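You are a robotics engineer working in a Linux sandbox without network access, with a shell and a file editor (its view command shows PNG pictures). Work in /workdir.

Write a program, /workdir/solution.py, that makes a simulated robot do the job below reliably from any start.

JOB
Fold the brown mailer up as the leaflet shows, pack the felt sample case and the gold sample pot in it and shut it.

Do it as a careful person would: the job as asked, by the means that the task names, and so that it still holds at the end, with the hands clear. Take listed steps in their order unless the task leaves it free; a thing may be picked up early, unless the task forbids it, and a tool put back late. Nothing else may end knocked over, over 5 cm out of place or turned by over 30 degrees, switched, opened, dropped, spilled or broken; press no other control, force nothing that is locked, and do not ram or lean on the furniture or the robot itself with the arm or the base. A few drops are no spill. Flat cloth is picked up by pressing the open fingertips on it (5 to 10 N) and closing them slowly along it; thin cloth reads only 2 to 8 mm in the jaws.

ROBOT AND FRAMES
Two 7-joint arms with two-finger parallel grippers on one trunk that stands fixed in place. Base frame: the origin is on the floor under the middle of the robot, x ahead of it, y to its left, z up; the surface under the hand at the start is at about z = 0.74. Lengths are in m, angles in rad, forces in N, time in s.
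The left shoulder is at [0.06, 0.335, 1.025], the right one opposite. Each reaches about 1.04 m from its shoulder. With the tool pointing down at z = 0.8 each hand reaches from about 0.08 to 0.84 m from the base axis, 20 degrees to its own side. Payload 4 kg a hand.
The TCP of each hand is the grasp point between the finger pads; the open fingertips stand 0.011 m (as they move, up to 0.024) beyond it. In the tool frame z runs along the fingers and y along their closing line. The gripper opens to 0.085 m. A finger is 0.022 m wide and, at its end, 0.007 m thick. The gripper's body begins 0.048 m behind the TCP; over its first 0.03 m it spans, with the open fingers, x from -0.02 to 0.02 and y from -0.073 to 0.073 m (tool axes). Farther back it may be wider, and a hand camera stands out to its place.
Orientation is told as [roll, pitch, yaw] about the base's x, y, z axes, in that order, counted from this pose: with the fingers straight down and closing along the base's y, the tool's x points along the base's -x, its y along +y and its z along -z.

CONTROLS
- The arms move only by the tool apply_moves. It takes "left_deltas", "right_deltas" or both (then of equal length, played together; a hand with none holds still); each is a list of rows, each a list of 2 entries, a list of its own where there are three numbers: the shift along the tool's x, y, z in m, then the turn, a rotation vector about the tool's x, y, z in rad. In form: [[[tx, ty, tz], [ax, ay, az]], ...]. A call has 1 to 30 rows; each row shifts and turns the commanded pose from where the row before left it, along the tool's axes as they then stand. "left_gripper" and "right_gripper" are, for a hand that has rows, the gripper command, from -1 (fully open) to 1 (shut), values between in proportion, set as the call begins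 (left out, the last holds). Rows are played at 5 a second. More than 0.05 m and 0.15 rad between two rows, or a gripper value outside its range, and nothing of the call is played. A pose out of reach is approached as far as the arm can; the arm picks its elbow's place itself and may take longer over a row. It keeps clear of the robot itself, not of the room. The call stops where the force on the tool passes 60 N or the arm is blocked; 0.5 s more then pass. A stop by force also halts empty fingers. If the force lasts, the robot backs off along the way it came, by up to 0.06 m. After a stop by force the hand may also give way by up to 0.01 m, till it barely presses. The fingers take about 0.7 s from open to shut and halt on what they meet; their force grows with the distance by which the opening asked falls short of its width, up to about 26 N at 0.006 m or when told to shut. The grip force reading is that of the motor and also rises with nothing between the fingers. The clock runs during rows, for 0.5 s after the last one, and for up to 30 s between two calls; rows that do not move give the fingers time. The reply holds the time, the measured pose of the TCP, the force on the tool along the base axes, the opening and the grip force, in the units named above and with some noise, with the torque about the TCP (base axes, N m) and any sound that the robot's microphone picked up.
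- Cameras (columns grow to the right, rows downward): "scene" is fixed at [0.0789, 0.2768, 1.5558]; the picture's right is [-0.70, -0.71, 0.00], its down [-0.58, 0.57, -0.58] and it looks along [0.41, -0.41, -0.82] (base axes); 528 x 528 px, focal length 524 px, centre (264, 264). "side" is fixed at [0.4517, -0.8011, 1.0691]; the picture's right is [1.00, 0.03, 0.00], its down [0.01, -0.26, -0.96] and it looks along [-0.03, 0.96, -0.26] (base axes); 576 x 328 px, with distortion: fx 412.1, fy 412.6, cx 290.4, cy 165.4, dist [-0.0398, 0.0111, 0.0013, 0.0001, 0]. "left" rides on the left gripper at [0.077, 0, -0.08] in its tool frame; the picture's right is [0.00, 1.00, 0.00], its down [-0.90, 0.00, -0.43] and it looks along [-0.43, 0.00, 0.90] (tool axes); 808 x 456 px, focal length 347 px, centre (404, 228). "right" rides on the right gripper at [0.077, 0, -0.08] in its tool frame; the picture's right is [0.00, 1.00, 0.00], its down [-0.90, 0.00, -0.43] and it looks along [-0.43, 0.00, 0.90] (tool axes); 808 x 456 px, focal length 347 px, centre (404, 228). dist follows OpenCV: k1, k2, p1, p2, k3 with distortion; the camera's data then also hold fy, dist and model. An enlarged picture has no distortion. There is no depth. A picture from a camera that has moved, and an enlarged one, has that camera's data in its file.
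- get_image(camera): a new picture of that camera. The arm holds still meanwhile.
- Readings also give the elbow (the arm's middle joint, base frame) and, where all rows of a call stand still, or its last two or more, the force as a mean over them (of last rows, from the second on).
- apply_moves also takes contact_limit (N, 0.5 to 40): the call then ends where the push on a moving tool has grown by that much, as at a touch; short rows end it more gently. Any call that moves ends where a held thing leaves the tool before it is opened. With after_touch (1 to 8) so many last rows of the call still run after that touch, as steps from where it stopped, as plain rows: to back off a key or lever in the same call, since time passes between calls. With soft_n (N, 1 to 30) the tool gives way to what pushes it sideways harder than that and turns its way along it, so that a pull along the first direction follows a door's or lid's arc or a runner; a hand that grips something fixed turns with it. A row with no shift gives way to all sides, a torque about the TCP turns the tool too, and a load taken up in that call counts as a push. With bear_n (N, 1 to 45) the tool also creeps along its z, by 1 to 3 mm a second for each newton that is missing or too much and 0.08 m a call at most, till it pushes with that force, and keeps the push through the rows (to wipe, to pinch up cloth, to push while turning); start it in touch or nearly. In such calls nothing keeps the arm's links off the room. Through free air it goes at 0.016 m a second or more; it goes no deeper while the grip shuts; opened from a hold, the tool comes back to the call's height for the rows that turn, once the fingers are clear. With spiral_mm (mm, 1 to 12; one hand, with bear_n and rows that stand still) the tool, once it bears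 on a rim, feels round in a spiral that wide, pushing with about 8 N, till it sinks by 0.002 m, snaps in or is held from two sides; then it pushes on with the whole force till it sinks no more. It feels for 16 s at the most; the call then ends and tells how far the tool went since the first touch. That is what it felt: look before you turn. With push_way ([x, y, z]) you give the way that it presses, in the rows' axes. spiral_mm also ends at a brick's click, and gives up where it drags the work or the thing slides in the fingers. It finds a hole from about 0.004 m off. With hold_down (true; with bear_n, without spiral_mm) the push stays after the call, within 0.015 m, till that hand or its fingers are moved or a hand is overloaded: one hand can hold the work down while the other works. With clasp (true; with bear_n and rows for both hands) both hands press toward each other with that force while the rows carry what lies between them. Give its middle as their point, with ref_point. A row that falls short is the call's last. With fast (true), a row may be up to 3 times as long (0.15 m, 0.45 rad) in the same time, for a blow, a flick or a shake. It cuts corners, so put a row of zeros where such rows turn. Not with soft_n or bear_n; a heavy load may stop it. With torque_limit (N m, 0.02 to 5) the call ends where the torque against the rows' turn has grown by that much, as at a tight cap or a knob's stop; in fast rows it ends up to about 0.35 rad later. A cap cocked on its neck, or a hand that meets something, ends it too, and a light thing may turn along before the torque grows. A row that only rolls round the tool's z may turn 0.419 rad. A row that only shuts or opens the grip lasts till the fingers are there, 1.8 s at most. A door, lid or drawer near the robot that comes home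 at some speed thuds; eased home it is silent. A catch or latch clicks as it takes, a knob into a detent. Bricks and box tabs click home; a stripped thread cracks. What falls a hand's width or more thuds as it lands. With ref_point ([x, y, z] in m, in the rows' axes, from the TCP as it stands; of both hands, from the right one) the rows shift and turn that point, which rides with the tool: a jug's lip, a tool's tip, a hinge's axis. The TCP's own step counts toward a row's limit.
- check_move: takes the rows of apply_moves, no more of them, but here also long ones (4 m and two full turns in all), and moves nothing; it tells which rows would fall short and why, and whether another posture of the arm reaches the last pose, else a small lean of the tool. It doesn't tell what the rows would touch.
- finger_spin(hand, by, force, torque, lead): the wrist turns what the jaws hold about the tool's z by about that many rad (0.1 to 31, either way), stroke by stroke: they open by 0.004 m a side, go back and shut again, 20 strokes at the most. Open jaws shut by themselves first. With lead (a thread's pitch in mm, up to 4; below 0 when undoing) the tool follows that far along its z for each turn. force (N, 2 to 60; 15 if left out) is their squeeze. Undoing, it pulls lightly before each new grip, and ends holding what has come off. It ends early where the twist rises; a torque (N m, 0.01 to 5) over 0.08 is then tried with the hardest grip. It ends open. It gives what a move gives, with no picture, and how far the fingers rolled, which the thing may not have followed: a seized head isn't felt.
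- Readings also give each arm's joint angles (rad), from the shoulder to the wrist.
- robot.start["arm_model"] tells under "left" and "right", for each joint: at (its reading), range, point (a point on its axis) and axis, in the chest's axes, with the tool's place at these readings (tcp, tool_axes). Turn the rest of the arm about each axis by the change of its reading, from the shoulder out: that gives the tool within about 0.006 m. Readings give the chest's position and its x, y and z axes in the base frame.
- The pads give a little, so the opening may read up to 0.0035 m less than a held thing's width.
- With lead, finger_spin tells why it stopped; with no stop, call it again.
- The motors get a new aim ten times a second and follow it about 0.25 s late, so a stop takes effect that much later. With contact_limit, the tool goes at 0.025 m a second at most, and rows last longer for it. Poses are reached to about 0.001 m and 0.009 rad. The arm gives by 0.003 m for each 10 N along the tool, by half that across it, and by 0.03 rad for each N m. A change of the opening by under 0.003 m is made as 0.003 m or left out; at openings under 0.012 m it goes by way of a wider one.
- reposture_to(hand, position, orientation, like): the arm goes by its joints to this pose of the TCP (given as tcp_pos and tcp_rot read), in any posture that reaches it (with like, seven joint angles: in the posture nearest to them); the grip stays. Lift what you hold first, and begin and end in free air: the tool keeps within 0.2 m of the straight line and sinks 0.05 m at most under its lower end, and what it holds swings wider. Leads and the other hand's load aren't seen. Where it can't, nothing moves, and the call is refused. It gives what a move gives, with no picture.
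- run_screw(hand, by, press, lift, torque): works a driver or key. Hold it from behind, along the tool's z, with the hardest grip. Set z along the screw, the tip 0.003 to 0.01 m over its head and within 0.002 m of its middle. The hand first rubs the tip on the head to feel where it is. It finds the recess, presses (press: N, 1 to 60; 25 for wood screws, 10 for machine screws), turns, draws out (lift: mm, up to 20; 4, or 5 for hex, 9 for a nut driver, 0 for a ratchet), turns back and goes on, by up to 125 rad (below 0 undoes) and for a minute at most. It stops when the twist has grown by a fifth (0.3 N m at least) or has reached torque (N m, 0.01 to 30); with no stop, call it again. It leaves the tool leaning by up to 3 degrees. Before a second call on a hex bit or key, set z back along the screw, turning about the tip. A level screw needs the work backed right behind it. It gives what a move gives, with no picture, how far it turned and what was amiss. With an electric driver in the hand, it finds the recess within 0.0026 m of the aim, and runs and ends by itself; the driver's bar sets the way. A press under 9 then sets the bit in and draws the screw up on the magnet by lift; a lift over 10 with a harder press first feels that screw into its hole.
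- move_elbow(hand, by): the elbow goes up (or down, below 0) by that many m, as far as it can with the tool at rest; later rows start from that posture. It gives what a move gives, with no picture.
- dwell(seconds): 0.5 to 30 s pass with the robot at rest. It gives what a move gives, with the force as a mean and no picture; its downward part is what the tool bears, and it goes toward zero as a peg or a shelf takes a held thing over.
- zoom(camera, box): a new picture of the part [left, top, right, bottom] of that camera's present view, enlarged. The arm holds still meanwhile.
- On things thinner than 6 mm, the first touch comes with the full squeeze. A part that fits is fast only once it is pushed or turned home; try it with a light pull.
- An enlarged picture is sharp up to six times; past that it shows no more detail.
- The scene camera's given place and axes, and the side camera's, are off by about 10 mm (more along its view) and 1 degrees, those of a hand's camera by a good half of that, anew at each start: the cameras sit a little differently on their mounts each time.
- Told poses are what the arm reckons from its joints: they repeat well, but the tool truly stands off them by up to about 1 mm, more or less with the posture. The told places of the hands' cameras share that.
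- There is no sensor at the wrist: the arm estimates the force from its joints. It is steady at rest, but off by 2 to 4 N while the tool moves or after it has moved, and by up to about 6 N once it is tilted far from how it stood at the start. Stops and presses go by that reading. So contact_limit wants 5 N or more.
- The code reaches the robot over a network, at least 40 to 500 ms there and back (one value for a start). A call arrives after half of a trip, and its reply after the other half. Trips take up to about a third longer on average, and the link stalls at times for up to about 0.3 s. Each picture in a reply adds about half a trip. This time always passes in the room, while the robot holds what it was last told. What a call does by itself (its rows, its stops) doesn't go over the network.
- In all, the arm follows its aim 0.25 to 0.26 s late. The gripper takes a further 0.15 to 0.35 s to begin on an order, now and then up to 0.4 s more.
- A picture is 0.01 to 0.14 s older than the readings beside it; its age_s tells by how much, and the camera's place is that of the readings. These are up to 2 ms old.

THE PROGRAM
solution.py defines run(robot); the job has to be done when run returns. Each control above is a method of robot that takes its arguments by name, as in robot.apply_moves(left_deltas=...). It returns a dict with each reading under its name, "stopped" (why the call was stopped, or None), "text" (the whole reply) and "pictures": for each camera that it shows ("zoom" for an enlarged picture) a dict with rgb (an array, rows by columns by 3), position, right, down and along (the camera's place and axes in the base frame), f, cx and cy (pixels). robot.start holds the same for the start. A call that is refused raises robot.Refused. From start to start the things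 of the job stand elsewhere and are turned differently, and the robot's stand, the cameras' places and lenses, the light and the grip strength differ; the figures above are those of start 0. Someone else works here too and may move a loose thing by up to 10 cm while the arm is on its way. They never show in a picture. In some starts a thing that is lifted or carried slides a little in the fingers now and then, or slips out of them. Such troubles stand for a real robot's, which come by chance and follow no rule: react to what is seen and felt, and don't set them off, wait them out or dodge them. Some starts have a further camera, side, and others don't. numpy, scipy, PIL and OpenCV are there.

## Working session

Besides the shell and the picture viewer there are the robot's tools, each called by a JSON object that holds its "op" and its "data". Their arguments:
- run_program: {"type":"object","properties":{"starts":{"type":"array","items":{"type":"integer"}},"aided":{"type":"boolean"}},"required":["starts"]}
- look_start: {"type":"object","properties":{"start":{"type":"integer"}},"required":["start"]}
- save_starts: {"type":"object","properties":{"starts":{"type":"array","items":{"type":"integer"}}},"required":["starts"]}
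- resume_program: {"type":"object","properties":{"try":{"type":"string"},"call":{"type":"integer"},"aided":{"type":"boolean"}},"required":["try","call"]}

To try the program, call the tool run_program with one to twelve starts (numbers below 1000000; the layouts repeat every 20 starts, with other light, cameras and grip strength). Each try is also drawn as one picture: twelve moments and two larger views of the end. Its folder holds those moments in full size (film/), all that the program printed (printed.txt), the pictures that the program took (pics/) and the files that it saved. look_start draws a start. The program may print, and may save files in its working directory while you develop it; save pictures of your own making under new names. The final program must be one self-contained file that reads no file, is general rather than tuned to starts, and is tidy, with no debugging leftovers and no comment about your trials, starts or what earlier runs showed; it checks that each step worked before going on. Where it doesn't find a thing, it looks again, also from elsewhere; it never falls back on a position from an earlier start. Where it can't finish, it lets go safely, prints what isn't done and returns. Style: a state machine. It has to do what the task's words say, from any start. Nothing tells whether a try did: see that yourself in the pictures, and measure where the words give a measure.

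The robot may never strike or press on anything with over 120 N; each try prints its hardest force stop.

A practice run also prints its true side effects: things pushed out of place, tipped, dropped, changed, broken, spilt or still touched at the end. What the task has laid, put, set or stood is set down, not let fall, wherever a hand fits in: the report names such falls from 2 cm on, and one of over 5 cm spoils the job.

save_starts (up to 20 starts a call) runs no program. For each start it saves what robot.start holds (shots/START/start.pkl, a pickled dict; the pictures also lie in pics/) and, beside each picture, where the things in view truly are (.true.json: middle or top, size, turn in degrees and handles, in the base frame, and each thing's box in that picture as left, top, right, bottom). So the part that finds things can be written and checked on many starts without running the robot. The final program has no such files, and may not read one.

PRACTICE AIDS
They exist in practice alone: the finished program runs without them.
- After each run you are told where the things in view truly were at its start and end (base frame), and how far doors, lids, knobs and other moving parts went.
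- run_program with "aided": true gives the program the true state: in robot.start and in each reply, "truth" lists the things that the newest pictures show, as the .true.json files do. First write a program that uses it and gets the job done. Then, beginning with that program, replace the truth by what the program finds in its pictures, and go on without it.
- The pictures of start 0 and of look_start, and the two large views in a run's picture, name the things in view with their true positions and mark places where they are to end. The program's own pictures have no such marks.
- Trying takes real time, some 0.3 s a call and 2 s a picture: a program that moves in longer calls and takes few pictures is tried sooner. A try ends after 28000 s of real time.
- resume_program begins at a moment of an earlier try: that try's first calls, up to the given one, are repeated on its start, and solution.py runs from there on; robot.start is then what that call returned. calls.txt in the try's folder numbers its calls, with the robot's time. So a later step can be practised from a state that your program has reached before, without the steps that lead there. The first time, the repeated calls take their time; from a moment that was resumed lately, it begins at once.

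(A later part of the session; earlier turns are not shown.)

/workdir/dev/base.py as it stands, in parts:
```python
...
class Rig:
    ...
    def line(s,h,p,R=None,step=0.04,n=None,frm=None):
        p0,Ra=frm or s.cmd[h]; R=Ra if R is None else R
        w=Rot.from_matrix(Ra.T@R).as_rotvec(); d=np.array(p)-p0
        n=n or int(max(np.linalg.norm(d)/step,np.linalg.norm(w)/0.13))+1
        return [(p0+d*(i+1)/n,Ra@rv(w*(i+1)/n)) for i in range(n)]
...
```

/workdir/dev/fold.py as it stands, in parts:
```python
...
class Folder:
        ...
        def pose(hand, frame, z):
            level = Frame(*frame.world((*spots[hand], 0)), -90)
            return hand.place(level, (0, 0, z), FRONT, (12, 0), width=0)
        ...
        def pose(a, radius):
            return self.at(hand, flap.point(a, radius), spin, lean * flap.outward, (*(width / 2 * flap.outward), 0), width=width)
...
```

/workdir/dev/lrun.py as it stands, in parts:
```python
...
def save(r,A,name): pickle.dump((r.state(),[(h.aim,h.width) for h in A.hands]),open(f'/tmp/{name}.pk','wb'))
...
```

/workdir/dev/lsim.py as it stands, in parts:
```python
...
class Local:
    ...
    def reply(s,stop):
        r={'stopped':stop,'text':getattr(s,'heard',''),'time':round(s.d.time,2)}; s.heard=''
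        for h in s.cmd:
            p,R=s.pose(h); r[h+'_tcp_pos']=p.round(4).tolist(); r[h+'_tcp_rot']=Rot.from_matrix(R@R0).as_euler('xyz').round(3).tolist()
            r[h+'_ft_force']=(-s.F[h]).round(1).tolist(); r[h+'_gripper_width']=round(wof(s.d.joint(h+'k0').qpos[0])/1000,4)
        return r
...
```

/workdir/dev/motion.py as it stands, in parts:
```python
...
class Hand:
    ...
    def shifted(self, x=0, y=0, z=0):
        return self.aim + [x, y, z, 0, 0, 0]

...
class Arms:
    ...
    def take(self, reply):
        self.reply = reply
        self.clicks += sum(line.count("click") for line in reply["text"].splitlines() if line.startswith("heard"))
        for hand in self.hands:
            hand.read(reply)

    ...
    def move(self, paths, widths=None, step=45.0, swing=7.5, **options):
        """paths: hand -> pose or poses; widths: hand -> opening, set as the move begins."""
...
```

{"op": "run_program", "data": {"starts": [14], "aided": true}}

```text
start 14: the program ran to its end; ended at 251 s after 168 calls; force stops 0; side effects: assay box is still touched; picture: runs/029_start14/film.png
truly, at the start (base frame, m): brown mailer middle [0.466, -0.018, 0.741], turned -97.0 degrees; felt sample case middle [0.491, 0.345, 0.748], turned 49.0 degrees; brown mailer inside top [0.47, -0.018, 0.743], turned -97.0 degrees; gold sample pot middle [0.426, -0.306, 0.748], turned 153.0 degrees; brown mailer left inner wall middle [0.488, 0.169, 0.741], turned to 0.0 degrees (shut 90.0, open 0.0); brown mailer left wall top middle [0.484, 0.137, 0.741], turned to 0.0 degrees (shut 90.0, open 0.0); brown mailer left outer wall middle [0.481, 0.105, 0.741], turned to -0.0 degrees (shut 90.0, open 0.0); brown mailer left back ear middle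 [0.564, 0.087, 0.741], turned to 0.0 degrees (shut 90.0, open 0.0); brown mailer left front ear middle [0.396, 0.106, 0.741], turned to -0.0 degrees (shut 90.0, open 0.0); brown mailer left lid wing middle [0.649, 0.066, 0.741], turned to 0.0 degrees (shut 90.0, open 0.0); brown mailer right inner wall middle [0.445, -0.205, 0.741], turned to 0.0 degrees (shut 90.0, open 0.0); brown mailer right wall top middle [0.448, -0.172, 0.741], turned to 0.0 degrees (shut 90.0, open 0.0); brown mailer back wall middle [0.552, -0.028, 0.741], turned to -0.0 degrees (shut 90.0, open 0.0); brown mailer right outer wall middle [0.452, -0.14, 0.741], turned to -0.0 degrees (shut 90.0, open 0.0); brown mailer right back ear middle [0.537, -0.141, 0.741], turned to 0.0 degrees (shut 90.0, open 0.0); brown mailer front wall middle [0.381, -0.008, 0.741], turned to 0.0 degrees (shut 90.0, open 0.0)
truly, at the end (base frame, m): brown mailer middle [0.443, 0.006, 0.741], turned -90.0 degrees; felt sample case middle [0.491, 0.345, 0.748], turned 49.0 degrees; brown mailer inside top [0.447, 0.006, 0.743], turned -90.0 degrees; gold sample pot middle [0.426, -0.306, 0.748], turned 153.0 degrees; brown mailer left wall top middle [0.444, 0.162, 0.742], turned to -0.2 degrees (shut 90.0, open 0.0); brown mailer left outer wall middle [0.444, 0.129, 0.742], turned to 0.0 degrees (shut 90.0, open 0.0); brown mailer left inner wall middle [0.444, 0.194, 0.742], turned to 0.1 degrees (shut 90.0, open 0.0); brown mailer right inner wall middle [0.443, -0.08, 0.771], turned to 85.6 degrees (shut 90.0, open 0.0); brown mailer right outer wall middle [0.443, -0.087, 0.771], turned to 89.5 degrees (shut 90.0, open 0.0); brown mailer right wall top middle [0.443, -0.084, 0.8], turned to 93.7 degrees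 (shut 90.0, open 0.0); brown mailer right back ear middle [0.476, -0.084, 0.771], turned to 89.5 degrees (shut 90.0, open 0.0); brown mailer back wall middle [0.501, 0.006, 0.771], turned to 87.8 degrees (shut 90.0, open 0.0); brown mailer front wall middle [0.358, 0.006, 0.742], turned to 0.1 degrees (shut 90.0, open 0.0); brown mailer left back ear middle [0.516, 0.116, 0.769], turned to -36.3 degrees (shut 90.0, open 0.0); brown mailer left front ear middle [0.359, 0.121, 0.742], turned to 0.5 degrees (shut 90.0, open 0.0); brown mailer right front ear middle [0.358, -0.109, 0.742], turned to 0.9 degrees (shut 90.0, open 0.0)
truly, parts that move: brown mailer left inner wall turns from 90 (shut) to 0 (open) degrees: 0 at the start, 0 to 0.7 on the way, 0.1 at the end; brown mailer left wall top turns from 90 (shut) to 0 (open) degrees: 0 at the start, -0.7 to 0.4 on the way, -0.2 at the end; brown mailer left outer wall turns from 90 (shut) to 0 (open) degrees: -0 at the start, -0 to 0.1 on the way, 0 at the end; brown mailer left back ear turns from 90 (shut) to 0 (open) degrees: 0 at the start, -74.7 to 0.3 on the way, -36.3 at the end; brown mailer left front ear turns from 90 (shut) to 0 (open) degrees: -0 at the start, -0 to 0.5 on the way, 0.5 at the end; brown mailer left lid wing turns from 90 (shut) to 0 (open) degrees: 0 at the start, 0 to 0.1 on the way, 0.1 at the end; brown mailer right inner wall turns from 90 (shut) to 0 (open) degrees: 0 at the start, 0 to 131.3 on the way, 85.6 at the end; brown mailer right wall top turns from 90 (shut) to 0 (open) degrees: 0 at the start, -0.2 to 94.9 on the way, 93.7 at the end
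e[2,-1,1]
roll      #126 t205 [0.442, 0.006, 0.741] -90.0 0 back81 lbe-36 rbe90 rin131 rout90 rtop19 L[-4,7,31]w0e[0,0,0] R[-1,-2,9]w20e[3,0,4]
roll      #128 t206 [0.442, 0.006, 0.741] -90.0 0 back81 lbe-36 rbe90 rin123 rout90 rtop51 L[-5,7,31]w0e[0,-1,0] R[1,-4,6]w13e[3,-1,4]
  # 129 stopped in row 1 (right hand): the held thing left the tool; the commanded pose is now the measured one
press     #133 t213 [0.441, 0.006, 0.742] -89.0 0 back81 lbe-36 rbe90 rin118 rout90 rtop58 tuck4 L[-2,2,22]w0e[1,-2,12] R[0,-2,-1]w12e[0,0,0]
shut      #136 t216 [0.442, 0.006, 0.742] -89.0 0 back82 lbe-36 rbe90 rin118 rout90 rtop62 tuck4 L[-2,3,21]w0e[1,-2,11] R[4,-4,0]w9e[1,0,1]
open      #138 t217 [0.442, 0.006, 0.742] -89.0 0 back82 lbe-36 rbe90 rin109 rout90 rtop66 tuck4 L[-2,2,20]w0e[1,-2,11] R[0,-2,0]w14e[0,0,1]
press     #140 t218 [0.442, 0.006, 0.743] -89.0 1 back82 lbe-36 rbe90 rin105 rout90 rtop69 tuck4 L[-3,2,25]w0e[1,-3,14] R[0,-2,-1]w14e[0,0,0]
shut      #143 t221 [0.442, 0.006, 0.742] -89.0 0 back83 lbe-36 rbe90 rin110 rout90 rtop71 tuck4 L[-3,4,25]w0e[1,-3,14] R[-2,-4,-1]w9e[0,0,0]
open      #145 t222 [0.442, 0.006, 0.743] -89.0 1 back83 lbe-36 rbe90 rin100 rout90 rtop79 tuck4 L[-3,4,24]w0e[2,-3,13] R[-1,-2,-1]w14e[0,1,0]
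  # 146 heard: click, click
press     #147 t223 [0.442, 0.006, 0.742] -89.0 1 back84 lbe-36 rbe90 rin98 rout90 rtop83 tuck4 L[-2,3,29]w0e[2,-3,16] R[-1,-2,-1]w14e[0,1,0]
shut      #150 t226 [0.442, 0.006, 0.742] -89.0 0 back85 lbe-36 rbe90 rin94 rout90 rtop87 tuck4 L[-2,5,28]w0e[2,-3,16] R[0,-4,-1]w9e[1,-1,0]
open      #152 t228 [0.442, 0.006, 0.743] -89.0 1 back88 lbe-36 rbe90 rin86 rout90 rtop95 tuck4 L[-2,4,27]w0e[2,-3,15] R[-1,-3,-1]w14e[0,1,1]
free      #157 t235 [0.443, 0.006, 0.741] -90.0 0 lbe-36 rbe90 rin86 rout90 rtop94 tuck4 L[0,1,0]w0e[0,0,-1] R[-1,-2,1]w26e[0,0,1]
frame [443.4   6.5 -90.3]
front ear #166 t249 [0.443, 0.006, 0.741] -90.0 0 back88 lbe-36 rbe90 rin86 rout89 rtop94 L[0,0,1]w0e[-1,1,0] R[-7,-3,32]w0e[1,2,-2]
  # 167 the left upper arm leant on something, up to 66 N
  # 167 hardest press of base, trunk or arm so far: 40 N
  # 167 stopped in row 6 (left hand): the arm was blocked (upper arm on something outside); the commanded pose is now the measured one
TROUBLE stopped in row 6 (left hand): the arm was blocked (upper arm on something outside); the commanded pose is now the measured one
trouble   #168 t251 [0.443, 0.006, 0.741] -90.0 0 back88 lbe-36 rbe90 rin86 rout90 rtop94 L[-2,1,0]w0e[0,0,0] R[-3,-4,9]w0e[0,0,0]
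```

```bash
cd /workdir; cat runs/029_start14/printed.txt | cut -c1-200 | head -70; ls runs/029_start14
```

```text
frame [466.4 -17.7 -96.6]
slid      #9 t11 [0.368, 0.007, 0.741] -94.0 0  L[5,-1,9]w0e[4,-1,4] R[3,-4,13]w0e[5,0,4]
frame [365.9   7.1 -93.9]
lifted    #21 t35 [0.366, 0.007, 0.741] -94.0 0 tuck60 L[-5,4,32]w86e[0,0,0] R[8,-3,6]w86e[6,-2,4]
pinched   #26 t41 [0.366, 0.007, 0.741] -94.0 0 tuck77 L[-5,5,33]w86e[0,0,0] R[1,-4,4]w3e[1,-1,2]
swung     #34 t56 [0.364, 0.006, 0.742] -94.0 0 back126 lid6 tuck-28 L[-2,4,32]w52e[0,0,-1] R[1,-4,1]w3e[-1,-1,-1]
let go    #38 t63 [0.364, 0.006, 0.742] -94.0 0 back59 tuck4 L[-2,4,32]w52e[0,0,-1] R[0,0,-2]w40e[0,0,-1]
behind    #40 t67 [0.364, 0.006, 0.742] -94.0 0 back59 tuck4 L[-2,4,32]w52e[0,0,-1] R[0,-3,1]w0e[0,0,-1]
creased   #47 t77 [0.364, 0.006, 0.741] -94.0 0 back163 lbe-75 rbe-75 L[-2,4,32]w52e[0,0,-1] R[12,-7,34]w0e[14,1,19]
back      #50 t83 [0.364, 0.006, 0.742] -94.0 0 back92 lbe-37 rbe-37 L[-2,4,32]w52e[0,0,-1] R[0,-1,0]w0e[0,-1,-1]
  # 51 stopped in row 3 (left hand): the held thing left the tool; the commanded pose is now the measured one
frame [363.9   6.3 -93.8]
slid      #64 t106 [0.439, 0.009, 0.742] -91.0 0 lbe-37 rbe-37 L[-5,1,13]w0e[-1,0,4] R[-6,-2,14]w0e[-2,1,4]
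frame [439.    8.6 -90.7]
lifted    #78 t132 [0.443, 0.007, 0.741] -90.0 0 back87 lbe-37 L[-4,6,31]w0e[3,-1,0] R[2,-2,0]w44e[1,0,-1]
behind    #81 t135 [0.443, 0.007, 0.741] -90.0 0 back87 lbe-37 rbe-37 L[-4,7,31]w0e[3,-1,0] R[-1,-2,0]w0e[1,0,0]
creased   #85 t142 [0.443, 0.007, 0.741] -90.0 0 back87 lbe-37 rbe-37 L[-4,6,31]w0e[3,-1,0] R[0,-2,-2]w0e[1,0,-1]
front     #89 t148 [0.443, 0.007, 0.741] -90.0 0 back87 lbe-37 rbe-37 L[-4,6,30]w0e[3,-2,0] R[1,-2,-1]w0e[-1,0,0]
frame [441.7   6.7 -89.7]
front ear #102 t170 [0.442, 0.007, 0.741] -90.0 0 back87 lbe-37 rbe-37 L[-6,9,32]w0e[0,0,-1] R[2,-2,0]w0e[-1,0,0]
back ear  #105 t177 [0.442, 0.006, 0.741] -90.0 0 back85 lbe-37 rbe133 L[-5,7,32]w0e[0,0,-1] R[-1,-2,-1]w0e[0,0,0]
ears      #107 t179 [0.442, 0.006, 0.741] -90.0 0 back84 lbe-37 rbe68 L[-5,8,31]w0e[0,0,-1] R[-2,-1,0]w0e[0,1,0]
lifted    #111 t187 [0.442, 0.006, 0.741] -90.0 0 back84 lbe-37 rbe68 rin64 L[-5,8,31]w0e[0,0,0] R[-3,-13,15]w86e[1,-6,6]
spread    #116 t195 [0.442, 0.006, 0.741] -90.0 0 back80 lbe-36 rbe81 rin50 rout57 rtop8 L[-5,8,31]w0e[0,0,0] R[-1,-3,0]w72e[1,-1,0]
over      #118 t198 [0.442, 0.006, 0.741] -90.0 0 back80 lbe-36 rbe90 rin76 rout90 rtop13 L[-5,7,31]w0e[0,0,0] R[3,-2,2]w72e[0,-1,0]
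roll      #120 t199 [0.442, 0.006, 0.741] -90.0 0 back80 lbe-36 rbe89 rin79 rout89 rtop10 L[-5,8,32]w0e[0,0,0] R[2,-2,3]w53e[1,0,1]
roll      #122 t201 [0.442, 0.006, 0.741] -90.0 0 back80 lbe-36 rbe89 rin86 rout88 rtop10 L[-5,7,31]w0e[0,0,0] R[-1,-2,1]w38e[0,-1,0]
roll      #124 t203 [0.442, 0.006, 0.741] -90.0 0 back80 lbe-36 rbe89 rin115 rout90 rtop9 L[-5,7,31]w0e[0,0,0] R[1,-1,2]w27e[2,-1,1]
roll      #126 t205 [0.442, 0.006, 0.741] -90.0 0 back81 lbe-36 rbe90 rin131 rout90 rtop19 L[-4,7,31]w0e[0,0,0] R[-1,-2,9]w20e[3,0,4]
roll      #128 t206 [0.442, 0.006, 0.741] -90.0 0 back81 lbe-36 rbe90 rin123 rout90 rtop51 L[-5,7,31]w0e[0,-1,0] R[1,-4,6]w13e[3,-1,4]
  # 129 stopped in row 1 (right hand): the held thing left the tool; the commanded pose is now the measured one
press     #133 t213 [0.441, 0.006, 0.742] -89.0 0 back81 lbe-36 rbe90 rin118 rout90 rtop58 tuck4 L[-2,2,22]w0e[1,-2,12] R[0,-2,-1]w12e[0,0,0]
shut      #136 t216 [0.442, 0.006, 0.742] -89.0 0 back82 lbe-36 rbe90 rin118 rout90 rtop62 tuck4 L[-2,3,21]w0e[1,-2,11] R[4,-4,0]w9e[1,0,1]
open      #138 t217 [0.442, 0.006, 0.742] -89.0 0 back82 lbe-36 rbe90 rin109 rout90 rtop66 tuck4 L[-2,2,20]w0e[1,-2,11] R[0,-2,0]w14e[0,0,1]
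press     #140 t218 [0.442, 0.006, 0.743] -89.0 1 back82 lbe-36 rbe90 rin105 rout90 rtop69 tuck4 L[-3,2,25]w0e[1,-3,14] R[0,-2,-1]w14e[0,0,0]
shut      #143 t221 [0.442, 0.006, 0.742] -89.0 0 back83 lbe-36 rbe90 rin110 rout90 rtop71 tuck4 L[-3,4,25]w0e[1,-3,14] R[-2,-4,-1]w9e[0,0,0]
open      #145 t222 [0.442, 0.006, 0.743] -89.0 1 back83 lbe-36 rbe90 rin100 rout90 rtop79 tuck4 L[-3,4,24]w0e[2,-3,13] R[-1,-2,-1]w14e[0,1,0]
  # 146 heard: click, click
press     #147 t223 [0.442, 0.006, 0.742] -89.0 1 back84 lbe-36 rbe90 rin98 rout90 rtop83 tuck4 L[-2,3,29]w0e[2,-3,16] R[-1,-2,-1]w14e[0,1,0]
shut      #150 t226 [0.442, 0.006, 0.742] -89.0 0 back85 lbe-36 rbe90 rin94 rout90 rtop87 tuck4 L[-2,5,28]w0e[2,-3,16] R[0,-4,-1]w9e[1,-1,0]
open      #152 t228 [0.442, 0.006, 0.743] -89.0 1 back88 lbe-36 rbe90 rin86 rout90 rtop95 tuck4 L[-2,4,27]w0e[2,-3,15] R[-1,-3,-1]w14e[0,1,1]
free      #157 t235 [0.443, 0.006, 0.741] -90.0 0 lbe-36 rbe90 rin86 rout90 rtop94 tuck4 L[0,1,0]w0e[0,0,-1] R[-1,-2,1]w26e[0,0,1]
frame [443.4   6.5 -90.3]
front ear #166 t249 [0.443, 0.006, 0.741] -90.0 0 back88 lbe-36 rbe90 rin86 rout89 rtop94 L[0,0,1]w0e[-1,1,0] R[-7,-3,32]w0e[1,2,-2]
  # 167 the left upper arm leant on something, up to 66 N
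  # 167 hardest press of base, trunk or arm so far: 40 N
  # 167 stopped in row 6 (left hand): the arm was blocked (upper arm on something outside); the commanded pose is now the measured one
TROUBLE stopped in row 6 (left hand): the arm was blocked (upper arm on something outside); the commanded pose is now the measured one
trouble   #168 t251 [0.443, 0.006, 0.741] -90.0 0 back88 lbe-36 rbe90 rin86 rout90 rtop94 L[-2,1,0]w0e[0,0,0] R[-3,-4,9]w0e[0,0,0]
calls.txt
film
film.png
pics
printed.txt
s1.png
s2.png
sheet.png
solution.py
```

View /workdir/runs/029_start14/film.png

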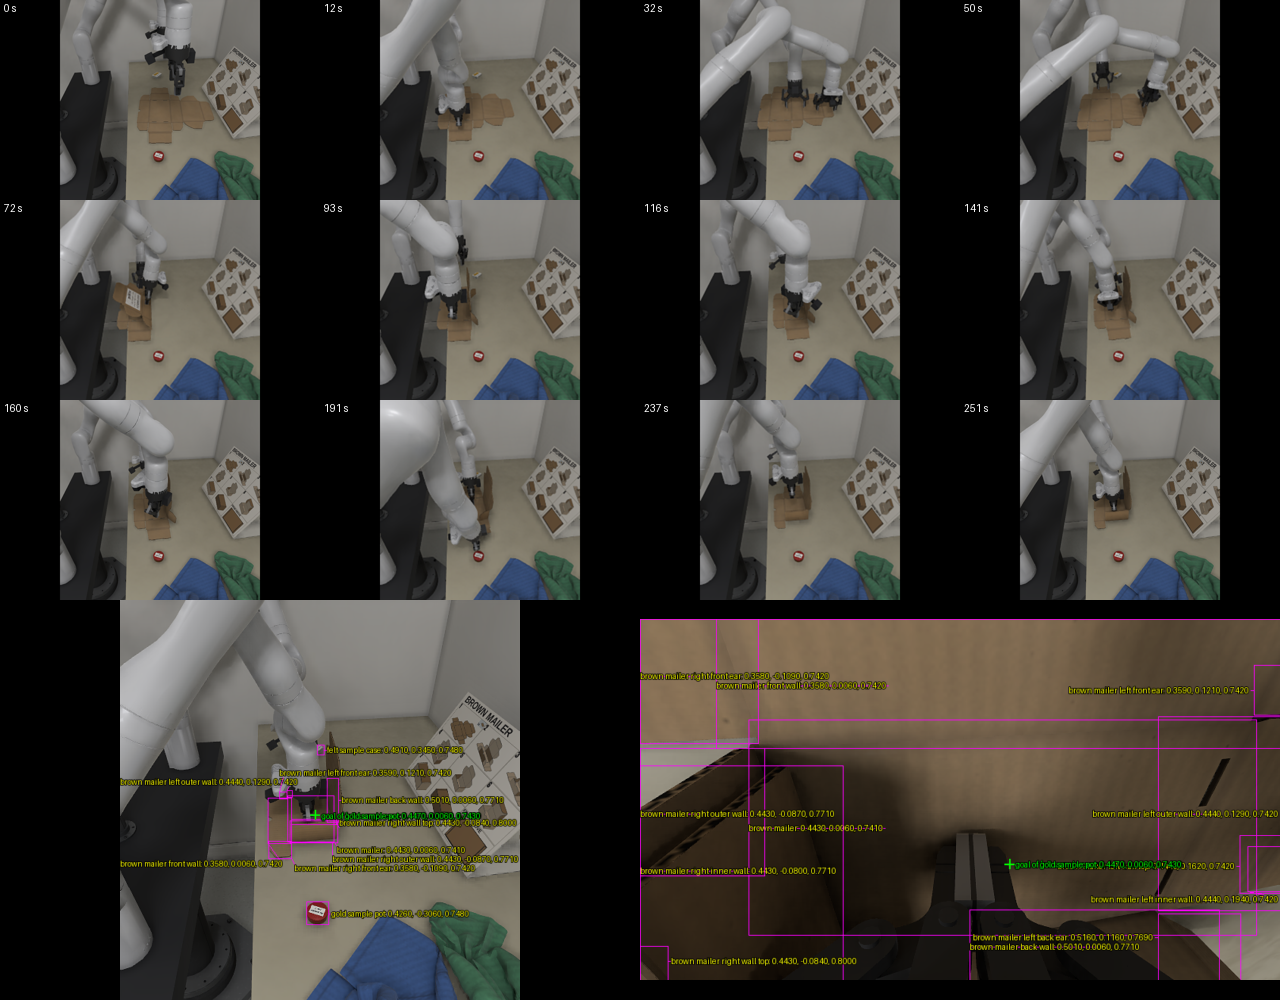

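```bash
cd /workdir; ls runs/029_start14/film runs/029_start14/pics | head -40; tail -5 runs/029_start14/calls.txt | cut -c1-300; cat shots/14/pics/000_scene.json; cat shots/14/pics/000_side.json; python - <<'E'
from PIL import Image
import glob
ims=[Image.open(f'shots/{i}/pics/000_scene.png').convert('RGB') for i in range(20)]
W,H=380,300
s=Image.new('RGB',(W*5,H*4))
for i,im in enumerate(ims):
    im.thumbnail((W,H)); s.paste(im,(i%5*W,i//5*H))
s.save('m0.png')
E
```

```text
runs/029_start14/film:
00_0s.png
01_12s.png
02_32s.png
03_50s.png
04_72s.png
05_93s.png
06_116s.png
07_141s.png
08_160s.png
09_191s.png
10_237s.png
11_251s.png

runs/029_start14/pics:
000_left.json
000_left.png
000_right.json
000_right.png
000_scene.json
000_scene.png
000_side.json
000_side.png
001_side.json
001_side.png
002_scene.json
002_scene.png
009_side.json
009_side.png
011_zoom.json
011_zoom.png
013_side.json
013_side.png
014_scene.json
014_scene.png
026_zoom.json
026_zoom.png
032_zoom.json
032_zoom.png
043_zoom.json
164 245.3 s apply_moves
165 248.8 s apply_moves
166 249.0 s zoom
167 251.1 s apply_moves
168 251.3 s zoom
{"position": [0.3742, -0.7399, 1.3684], "right": [0.9934, -0.1146, 0.0], "down": [-0.0698, -0.6055, -0.7928], "along": [0.0909, 0.7876, -0.6095], "f": 475.4, "cx": 264.0, "cy": 264.0, "age_s": 0.078}{"position": [-0.1526, -1.0203, 1.1731], "right": [0.8113, -0.5847, 0.0], "down": [-0.1479, -0.2052, -0.9675], "along": [0.5657, 0.7849, -0.253], "f": 424.8, "cx": 290.4, "cy": 165.4, "fy": 425.2, "dist": [-0.0398, 0.0111, 0.0013, 0.0001, 0], "model": "radial", "age_s": 0.067}
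```

View /workdir/m0.png

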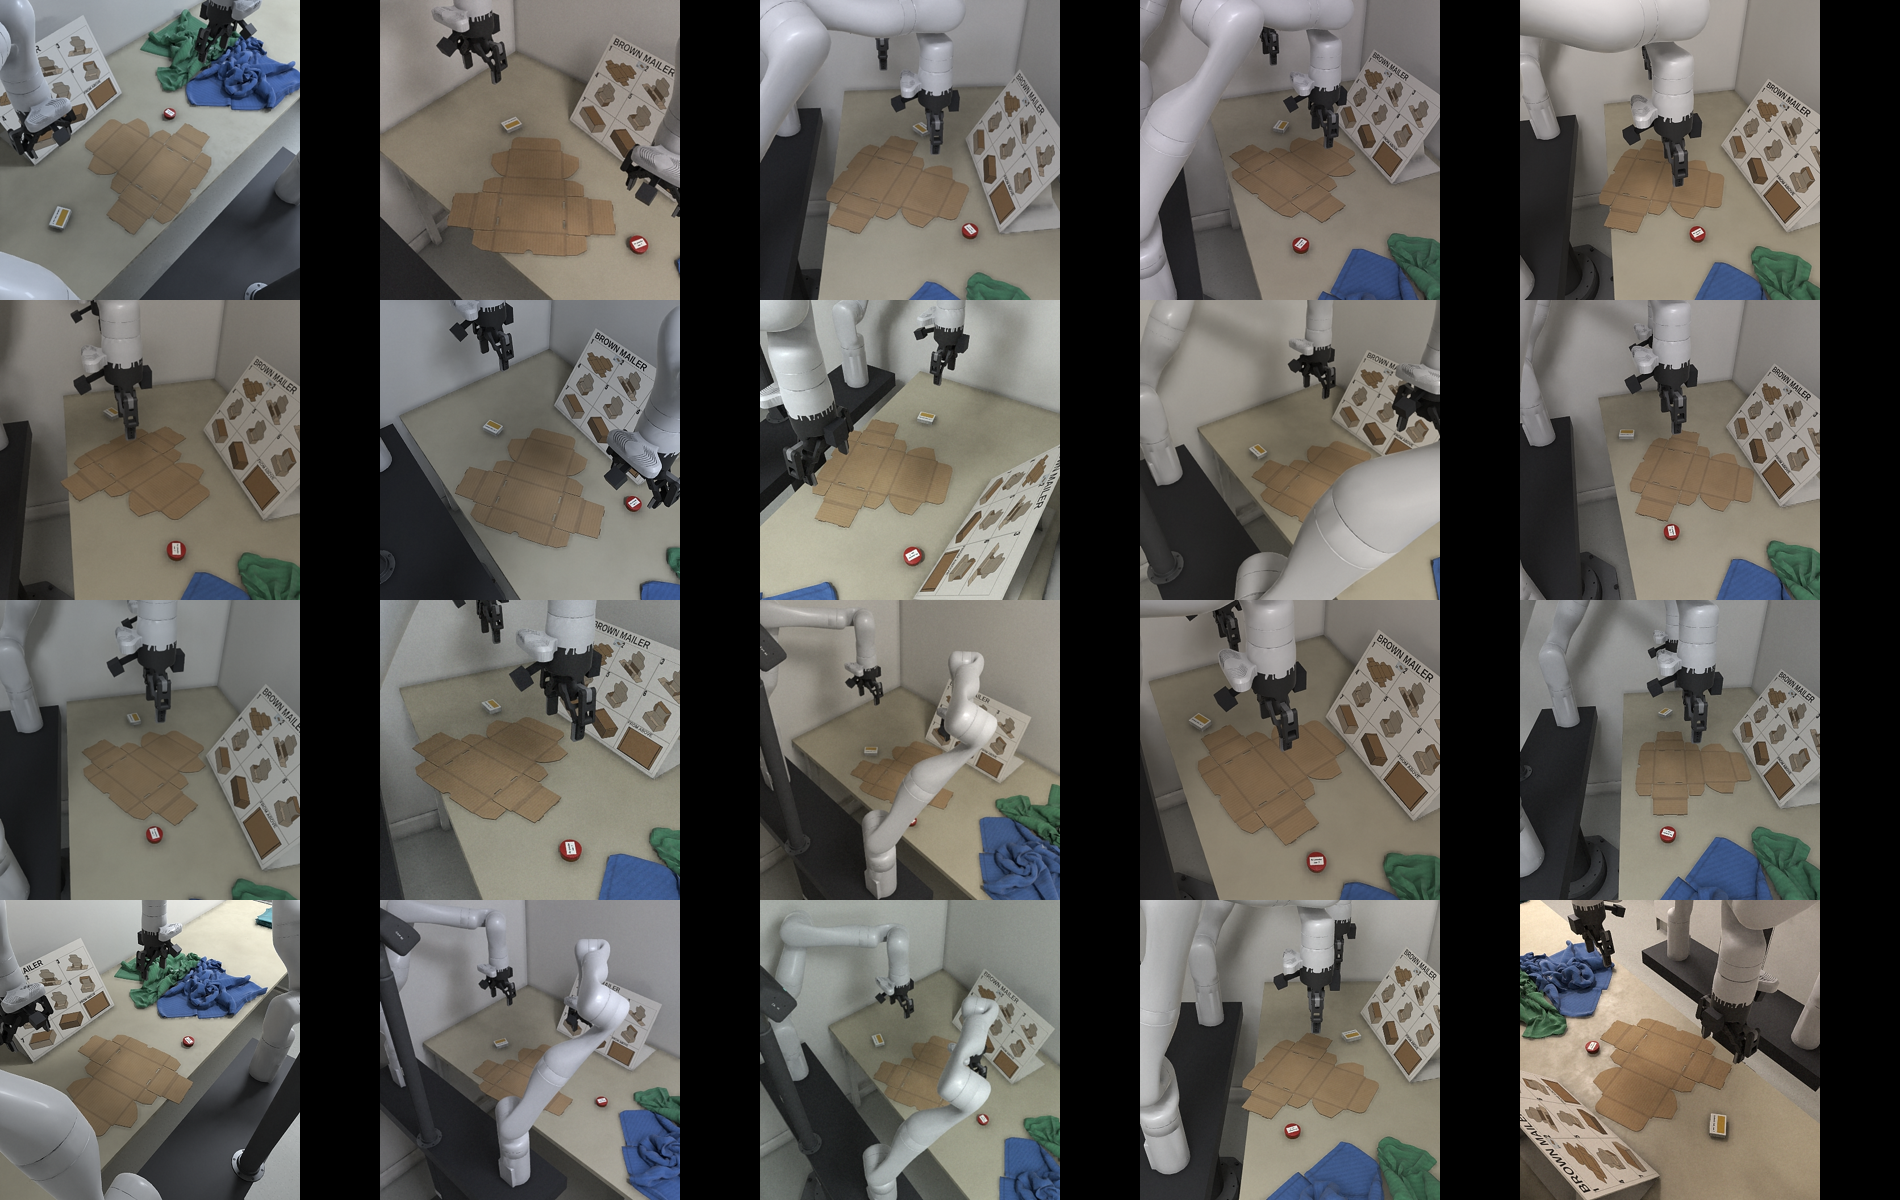

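```bash
cd /workdir; cat dev/geo.py; cat > dev/wall.py <<'E'
import pickle,numpy as np,cv2
from PIL import Image
tiles=[]
for i in range(20):
    s=pickle.load(open(f'shots/{i}/start.pkl','rb')); c=s['pictures']['scene']
    xs=np.arange(1.0,0.05,-0.003); ys=np.arange(0.85,-0.45,-0.003)
    Y,X=np.meshgrid(ys,xs); d=np.stack([X,Y,X*0+0.74],-1)-c['position']
    z=d@np.array(c['along']); u=d@np.array(c['right'])/z*c['f']+c['cx']; v=d@np.array(c['down'])/z*c['f']+c['cy']
    im=cv2.remap(c['rgb'],u.astype('f'),v.astype('f'),cv2.INTER_LINEAR)
    im=np.clip(im*(140/np.median(c['rgb'])),0,255).astype('uint8')
    for y in(0.4,0.5,0.6,0.7): k=int((0.85-y)/0.003); cv2.line(im,(k,0),(k,12),(255,0,0)); cv2.line(im,(k,150),(k,162),(255,0,0)); cv2.putText(im,str(y)[1:],(k-8,24),0,0.4,(255,0,0))
    for x in(0.2,0.3,0.7,0.8,0.9): k=int((1.0-x)/0.003); cv2.line(im,(120,k),(132,k),(0,0,255)); cv2.putText(im,str(x)[1:],(135,k+4),0,0.4,(0,0,255))
    cv2.putText(im,str(i),(400,20),0,0.6,(255,255,0),2)
    tiles.append(im)
Image.fromarray(np.vstack([np.hstack(tiles[i:i+4]) for i in range(0,20,4)])).save('m0.png')
E
python dev/wall.py
```

```text
import json,glob,numpy as np,collections
from scipy.optimize import least_squares
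S=[]
for s in range(20):
    th={}
    for f in glob.glob(f'shots/{s}/pics/*.true.json'):
        for t in json.load(open(f))['things']: th[t['name'].replace('brown mailer ','')]=t
    S.append(th)
keys=sorted({(n,k) for th in S for n,t in th.items() if 'pivot' in t for k in('pivot','centre','handles') if k in t})
poses=[np.array([*th['brown mailer']['centre'][:2],np.radians(th['brown mailer']['yaw'])]) for th in S]
def get(th,n,k):
    v=th[n][k]; return np.array(v[0] if k=='handles' else v)[:2]
for it in range(10):
    M={}
    for n,k in keys:
        L=[]
        for th,p in zip(S,poses):
            if n in th:
                d=get(th,n,k)-p[:2]; c,s=np.cos(p[2]),np.sin(p[2]); L.append([c*d[0]+s*d[1],-s*d[0]+c*d[1]])
        M[n,k]=(np.mean(L,0),np.std(L,0),len(L))
    for i,th in enumerate(S):
        def f(p):
            c,s=np.cos(p[2]),np.sin(p[2]); R=np.array([[c,-s],[s,c]])
            return np.concatenate([p[:2]+R@M[n,k][0]-get(th,n,k) for n,k in keys if n in th]+[p[:2]-th['brown mailer']['centre'][:2]])
        poses[i]=least_squares(f,poses[i]).x
for k,v in M.items(): print(k,np.round(v[0]*1000,1),np.round(v[1]*1000,1),v[2])
np.save('dev/true_poses.npy',np.array(poses))
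names=collections.Counter(n for th in S for n in th); print(names)
```

View /workdir/m0.png

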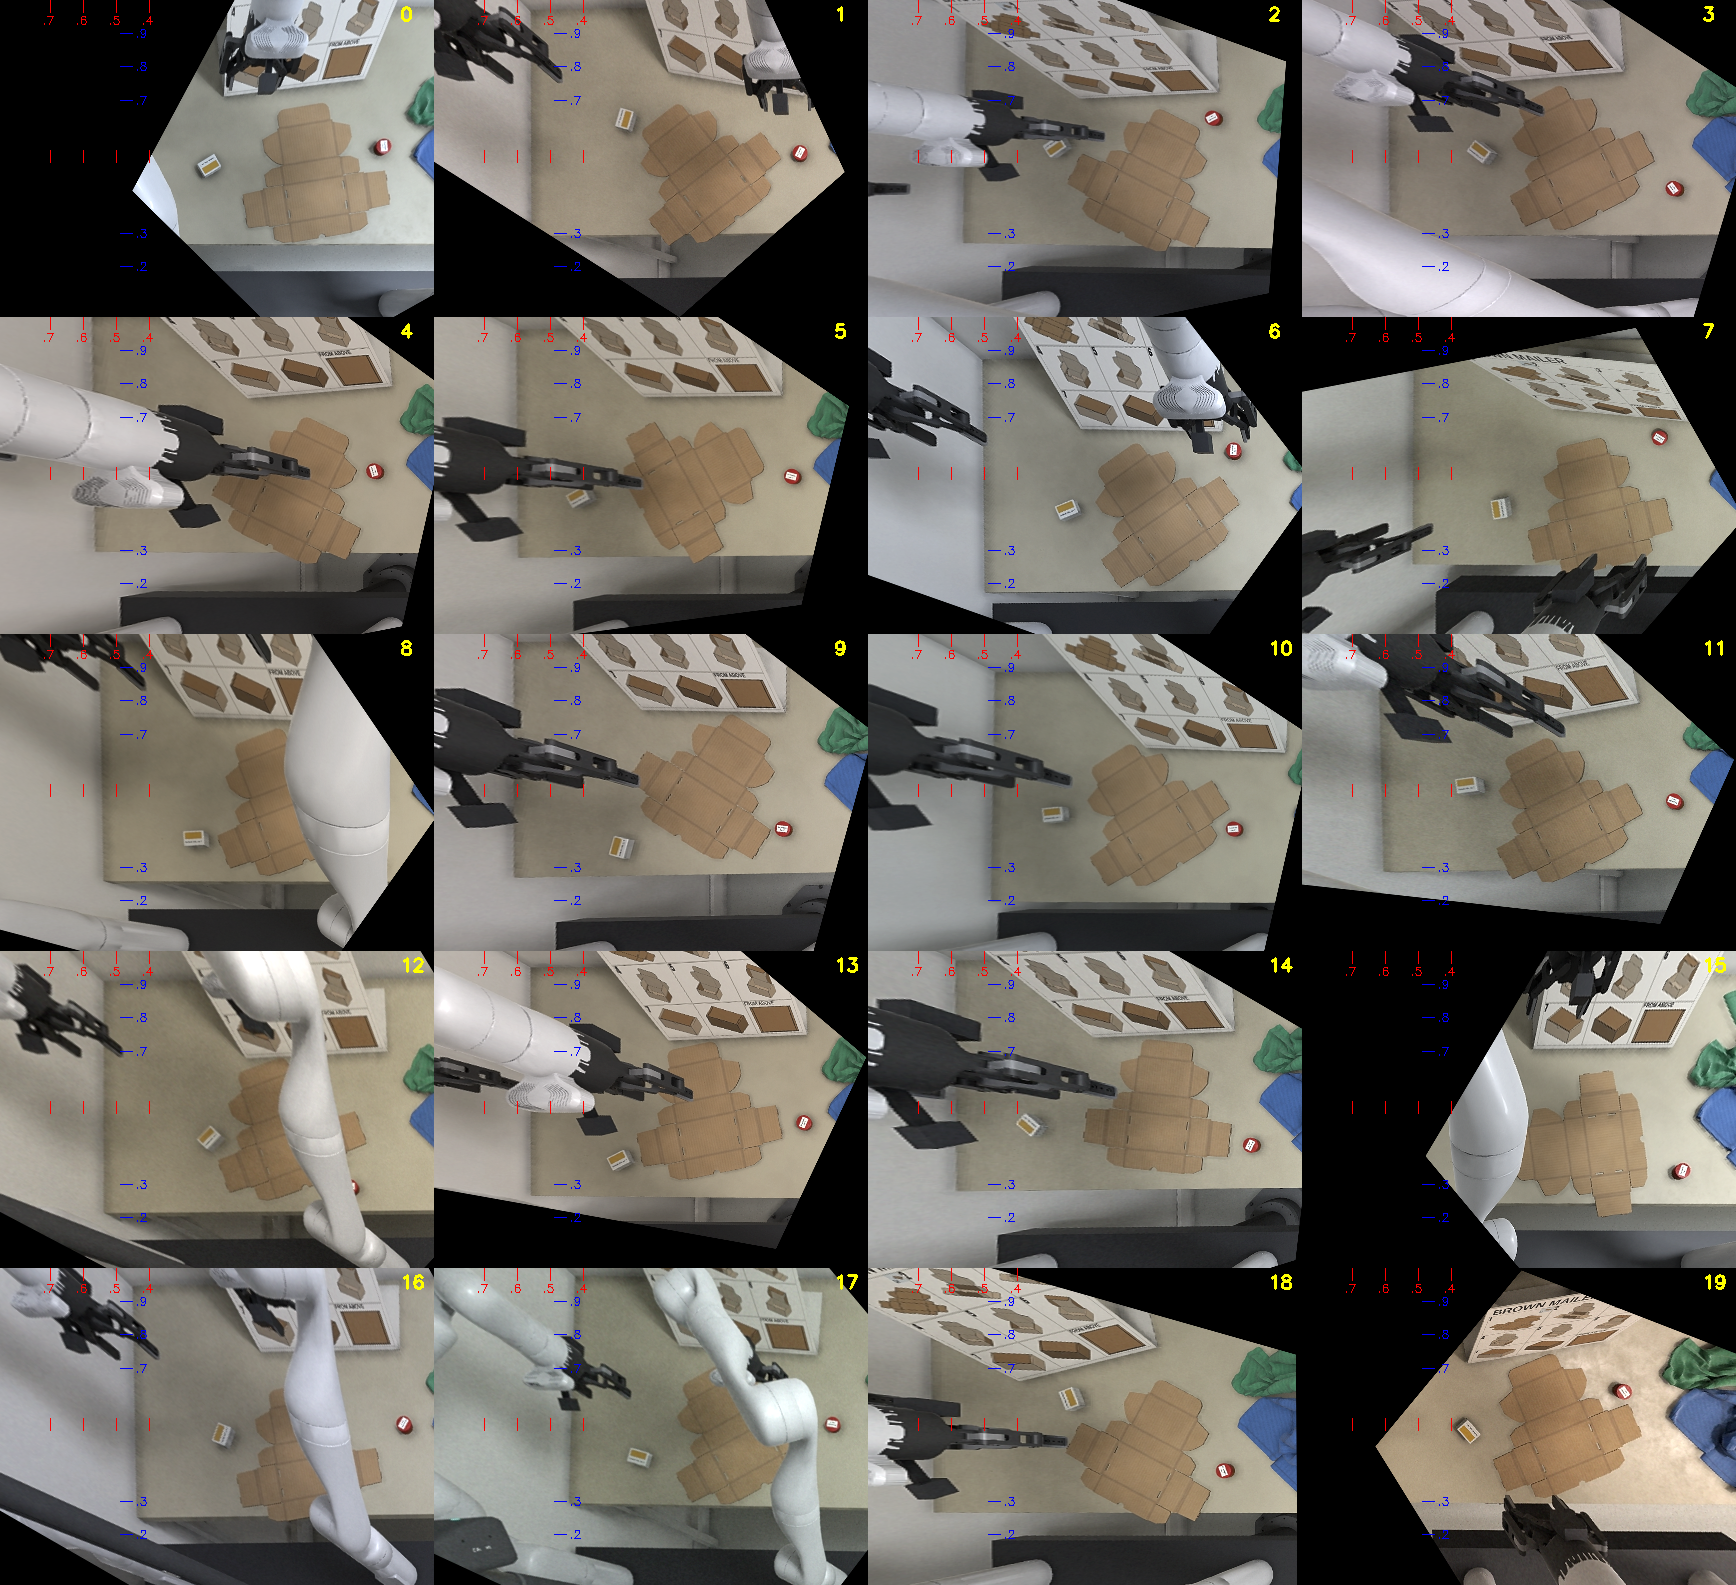

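```bash
cd /workdir; ls -la --time-style=full-iso runs/029_start14 | head; ls -la --time-style=full-iso solution.py; python - <<'E'
import pickle,numpy as np
for i in range(20):
    s=pickle.load(open(f'shots/{i}/start.pkl','rb'))
    print(i,s['left_tcp_pos'],s['left_elbow'],s['left_joint angles'],'|',s['right_tcp_pos'],s['right_elbow'],s['right_joint angles'])
print(s['arm_model']['left'])
print(s['arm_model']['right']['range'])
E
```

```text
total 6480
drwxr-xr-x  4 agent agent    4096 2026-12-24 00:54:34.314102341 +0000 .
drwxr-xr-x 30 agent agent    4096 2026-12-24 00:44:52.022128491 +0000 ..
-rw-r--r--  1 agent agent    3581 1970-01-01 00:00:00.000000000 +0000 calls.txt
drwxr-xr-x  2 agent agent    4096 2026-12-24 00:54:34.306102342 +0000 film
-rw-r--r--  1 agent agent 1002119 1970-01-01 00:00:00.000000000 +0000 film.png
drwxr-xr-x  2 agent agent    4096 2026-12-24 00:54:00.651375713 +0000 pics
-rw-r--r--  1 agent agent    5259 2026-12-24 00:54:00.662103853 +0000 printed.txt
-rw-r--r--  1 agent agent 1183535 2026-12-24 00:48:20.802119115 +0000 s1.png
-rw-r--r--  1 agent agent  795791 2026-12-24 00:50:29.286113345 +0000 s2.png
-rw-r--r-- 1 agent agent 26525 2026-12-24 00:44:20.337154675 +0000 solution.py
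0 [0.5196, 0.1595, 1.0008] [0.282, 0.3529, 1.381] [-0.07, 0.569, -0.726, 1.377, 0.379, 1.335, 2.477] | [0.4359, -0.3245, 1.0511] [0.2049, -0.538, 1.361] [-0.916, 0.661, -1.62, 1.627, 0.66, 1.557, 2.414]
1 [0.4944, 0.2259, 1.0656] [0.2038, 0.339, 1.42] [-0.019, 0.356, -0.372, 1.384, 0.129, 1.424, 2.791] | [0.4928, -0.2294, 0.9902] [0.263, -0.429, 1.38] [-0.415, 0.579, -1.044, 1.559, 0.513, 1.302, 2.445]
2 [0.4164, 0.1958, 1.0742] [0.1399, 0.3351, 1.4379] [0.016, 0.195, -0.419, 1.567, 0.08, 1.396, 2.698] | [0.5294, -0.1224, 1.0259] [0.2918, -0.3259, 1.376] [0.047, 0.593, -0.679, 1.232, 0.361, 1.433, 2.454]
3 [0.4892, 0.2369, 1.0601] [0.2519, 0.4429, 1.3819] [-0.487, 0.571, -1.216, 1.41, 0.534, 1.52, 2.442] | [0.5172, -0.1666, 1.0124] [0.2749, -0.357, 1.3859] [-0.093, 0.55, -0.735, 1.37, 0.367, 1.36, 2.498]
4 [0.4938, 0.2271, 1.0177] [0.227, 0.372, 1.409] [-0.206, 0.433, -0.656, 1.497, 0.267, 1.306, 2.663] | [0.4658, -0.2803, 1.0111] [0.2549, -0.5119, 1.3509] [-0.709, 0.7, -1.464, 1.625, 0.7, 1.461, 2.327]
5 [0.4723, 0.3298, 1.0333] [0.2091, 0.498, 1.3809] [-0.801, 0.578, -1.316, 1.564, 0.562, 1.438, 2.59] | [0.4564, -0.0511, 1.0041] [0.2368, -0.258, 1.4001] [0.419, 0.475, -0.304, 1.398, 0.143, 1.292, 2.41]
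6 [0.4315, 0.1589, 1.0797] [0.178, 0.341, 1.429] [-0.035, 0.295, -0.634, 1.463, 0.175, 1.442, 2.539] | [0.4524, -0.3008, 1.0491] [0.2219, -0.5149, 1.3661] [-0.805, 0.639, -1.522, 1.581, 0.639, 1.534, 2.41]
7 [0.5077, 0.1932, 0.9945] [0.2541, 0.3542, 1.3971] [-0.089, 0.492, -0.604, 1.475, 0.288, 1.264, 2.595] | [0.4758, -0.2626, 1.0328] [0.254, -0.4851, 1.365] [-0.63, 0.646, -1.386, 1.536, 0.637, 1.487, 2.372]
8 [0.526, 0.1364, 0.9989] [0.2901, 0.3319, 1.3769] [0.021, 0.586, -0.653, 1.328, 0.351, 1.342, 2.468] | [0.4768, -0.261, 1.08] [0.23, -0.4549, 1.389] [-0.59, 0.538, -1.278, 1.41, 0.513, 1.562, 2.494]
9 [0.5054, 0.1991, 1.0087] [0.2539, 0.3709, 1.3959] [-0.175, 0.501, -0.731, 1.454, 0.339, 1.314, 2.562] | [0.4477, -0.1034, 1.0602] [0.2129, -0.3069, 1.4159] [0.188, 0.384, -0.508, 1.388, 0.185, 1.419, 2.449]
10 [0.5111, 0.1854, 1.0443] [0.252, 0.359, 1.3979] [-0.113, 0.49, -0.698, 1.337, 0.311, 1.422, 2.571] | [0.4356, -0.1458, 1.0749] [0.1911, -0.3401, 1.425] [-0.026, 0.326, -0.675, 1.447, 0.204, 1.438, 2.492]
11 [0.5508, 0.3004, 0.989] [0.3061, 0.497, 1.3221] [-0.564, 0.799, -1.262, 1.391, 0.757, 1.48, 2.477] | [0.5043, -0.2025, 1.0049] [0.263, -0.3901, 1.388] [-0.251, 0.539, -0.862, 1.468, 0.414, 1.325, 2.499]
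12 [0.4314, 0.1606, 1.0707] [0.1782, 0.342, 1.4288] [-0.045, 0.295, -0.639, 1.492, 0.176, 1.41, 2.541] | [0.4821, -0.2524, 1.0561] [0.2478, -0.4631, 1.377] [-0.572, 0.592, -1.306, 1.456, 0.571, 1.518, 2.426]
13 [0.4742, 0.265, 1.0175] [0.2288, 0.4521, 1.3901] [-0.579, 0.532, -1.159, 1.578, 0.496, 1.358, 2.506] | [0.4444, -0.1168, 1.0614] [0.216, -0.3289, 1.4161] [0.049, 0.389, -0.679, 1.415, 0.244, 1.421, 2.414]
14 [0.5127, 0.1816, 0.9808] [0.2789, 0.373, 1.381] [-0.159, 0.571, -0.784, 1.471, 0.412, 1.267, 2.473] | [0.4895, -0.2367, 1.0484] [0.247, -0.4361, 1.387] [-0.473, 0.55, -1.15, 1.442, 0.501, 1.468, 2.47]
15 [0.5015, 0.2096, 1.046] [0.2361, 0.371, 1.4052] [-0.192, 0.454, -0.719, 1.391, 0.297, 1.407, 2.616] | [0.4849, -0.2457, 1.016] [0.2291, -0.4132, 1.4011] [-0.415, 0.475, -0.93, 1.543, 0.389, 1.318, 2.583]
16 [0.4414, 0.1291, 1.0427] [0.2181, 0.342, 1.415] [-0.028, 0.398, -0.752, 1.487, 0.274, 1.365, 2.4] | [0.4762, -0.2623, 1.0538] [0.244, -0.4728, 1.3761] [-0.62, 0.6, -1.351, 1.482, 0.586, 1.52, 2.423]
17 [0.4463, 0.1074, 1.0809] [0.2039, 0.3049, 1.4189] [0.209, 0.363, -0.464, 1.34, 0.159, 1.478, 2.48] | [0.4898, -0.2356, 1.0269] [0.2491, -0.432, 1.387] [-0.456, 0.55, -1.101, 1.494, 0.496, 1.4, 2.471]
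18 [0.5083, 0.1923, 1.0445] [0.244, 0.3549, 1.4019] [-0.099, 0.466, -0.639, 1.354, 0.276, 1.41, 2.609] | [0.4279, -0.1673, 1.0709] [0.1821, -0.3589, 1.4261] [-0.175, 0.314, -0.805, 1.504, 0.227, 1.417, 2.503]
19 [0.4896, 0.3017, 1.0005] [0.2319, 0.4671, 1.3831] [-0.632, 0.564, -1.115, 1.581, 0.517, 1.325, 2.588] | [0.526, -0.1381, 1.0191] [0.2881, -0.338, 1.3779] [-0.007, 0.583, -0.709, 1.286, 0.372, 1.401, 2.463]
{'at': [-0.63163, 0.56409, -1.11596, 1.58074, 0.51732, 1.3247, 2.58832], 'range': [[-3.05433, 3.05433], [-2.19911, 2.19911], [-3.05433, 3.05433], [0.03491, 2.53073], [-3.05433, 3.05433], [-2.04204, 2.04204], [-3.05433, 3.05433]], 'point': [[0.06, 0.33, -0.1284], [0.0568, 0.3343, 0.0], [0.1438, 0.4059, 0.1778], [0.2323, 0.4672, 0.3586], [0.4022, 0.356, 0.311], [0.4896, 0.3019, 0.2852], [0.4895, 0.3017, 0.1178]], 'axis': [[0.0, 0.0, -1.0], [-0.5905, 0.807, 0.0], [0.4315, 0.3157, 0.8451], [0.3533, 0.8028, -0.4803], [0.8257, -0.509, -0.2433], [0.5246, 0.8514, -0.0007], [-0.0002, -0.0007, -1.0]], 'slides': [False, False, False, False, False, False, False], 'tcp': [0.4894, 0.3016, -0.0243], 'tool_axes': [[-1.0, -0.0011, 0.0002], [-0.0011, 1.0, -0.0007], [-0.0002, -0.0007, -1.0]]}
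[[-3.05433, 3.05433], [-2.19911, 2.19911], [-3.05433, 3.05433], [0.03491, 2.53073], [-3.05433, 3.05433], [-2.04204, 2.04204], [-3.05433, 3.05433]]
```

```bash
cd /workdir; cat > dev/t1.py <<'E'
def trial(d,f,A,L,R):
    def el(t):
        print(t,'t%.1f'%A.reply['time'],*[(h.pose.round().tolist(),(np.array(A.reply[h.name+'_elbow'])*1000).round().tolist(),np.degrees(A.reply[h.name+'_joint angles']).round().tolist()) for h in (R,)])
    el('start')
    for p in ([450,-100,900,-180,0,0],[450,-200,850,-180,0,0],[450,-300,800,-180,0,0]):
        A.move({R:np.array(p,float)}); el('moved')
    A.move({R:[R.aim]*10}); el('still')
    A.take(d.robot.move_elbow(hand='right',by=0.1)); el('elbow up')
    A.move({R:[R.aim]*10}); el('still')
    A.move({R:R.shifted(z=20)}); el('z20')
    A.move({R:[R.shifted(z=20*(i%2)) for i in range(10)]}); el('wiggle')
    A.move({R:R.shifted(x=100)}); el('x100')
    A.move({R:R.shifted(x=-100)}); el('x-100')
    A.take(d.robot.move_elbow(hand='right',by=0.1)); el('elbow up')
    A.move({R:np.array([450,-150,830,-180,0,-48.])}); el('lean')
    A.take(d.robot.move_elbow(hand='right',by=0.1)); el('elbow up')
    A.move({R:np.array([550,-150,830,-180,0,-48.])}); el('lean x')
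    A.move({R:np.array([450,-150,830,-180,0,-48.])}); el('lean x back')
    A.move({R:np.array([450,-150,900,-180,0,-72.])}); el('lean 72')
    A.take(d.robot.move_elbow(hand='right',by=0.1)); el('elbow up')
    A.move({R:np.array([450,-60,900,-180,0,-72.])}); el('lean 72 in')
    A.move({R:np.array([450,-60,900,-180,0,0.])}); el('upright')
    A.move({R:np.array([450,-220,900,-180,0,-10.])}); el('out')
E
cat dev/motion.py dev/fold.py dev/seq.py dev/real.py dev/t1.py > solution.py
```

```text
(no output)
```

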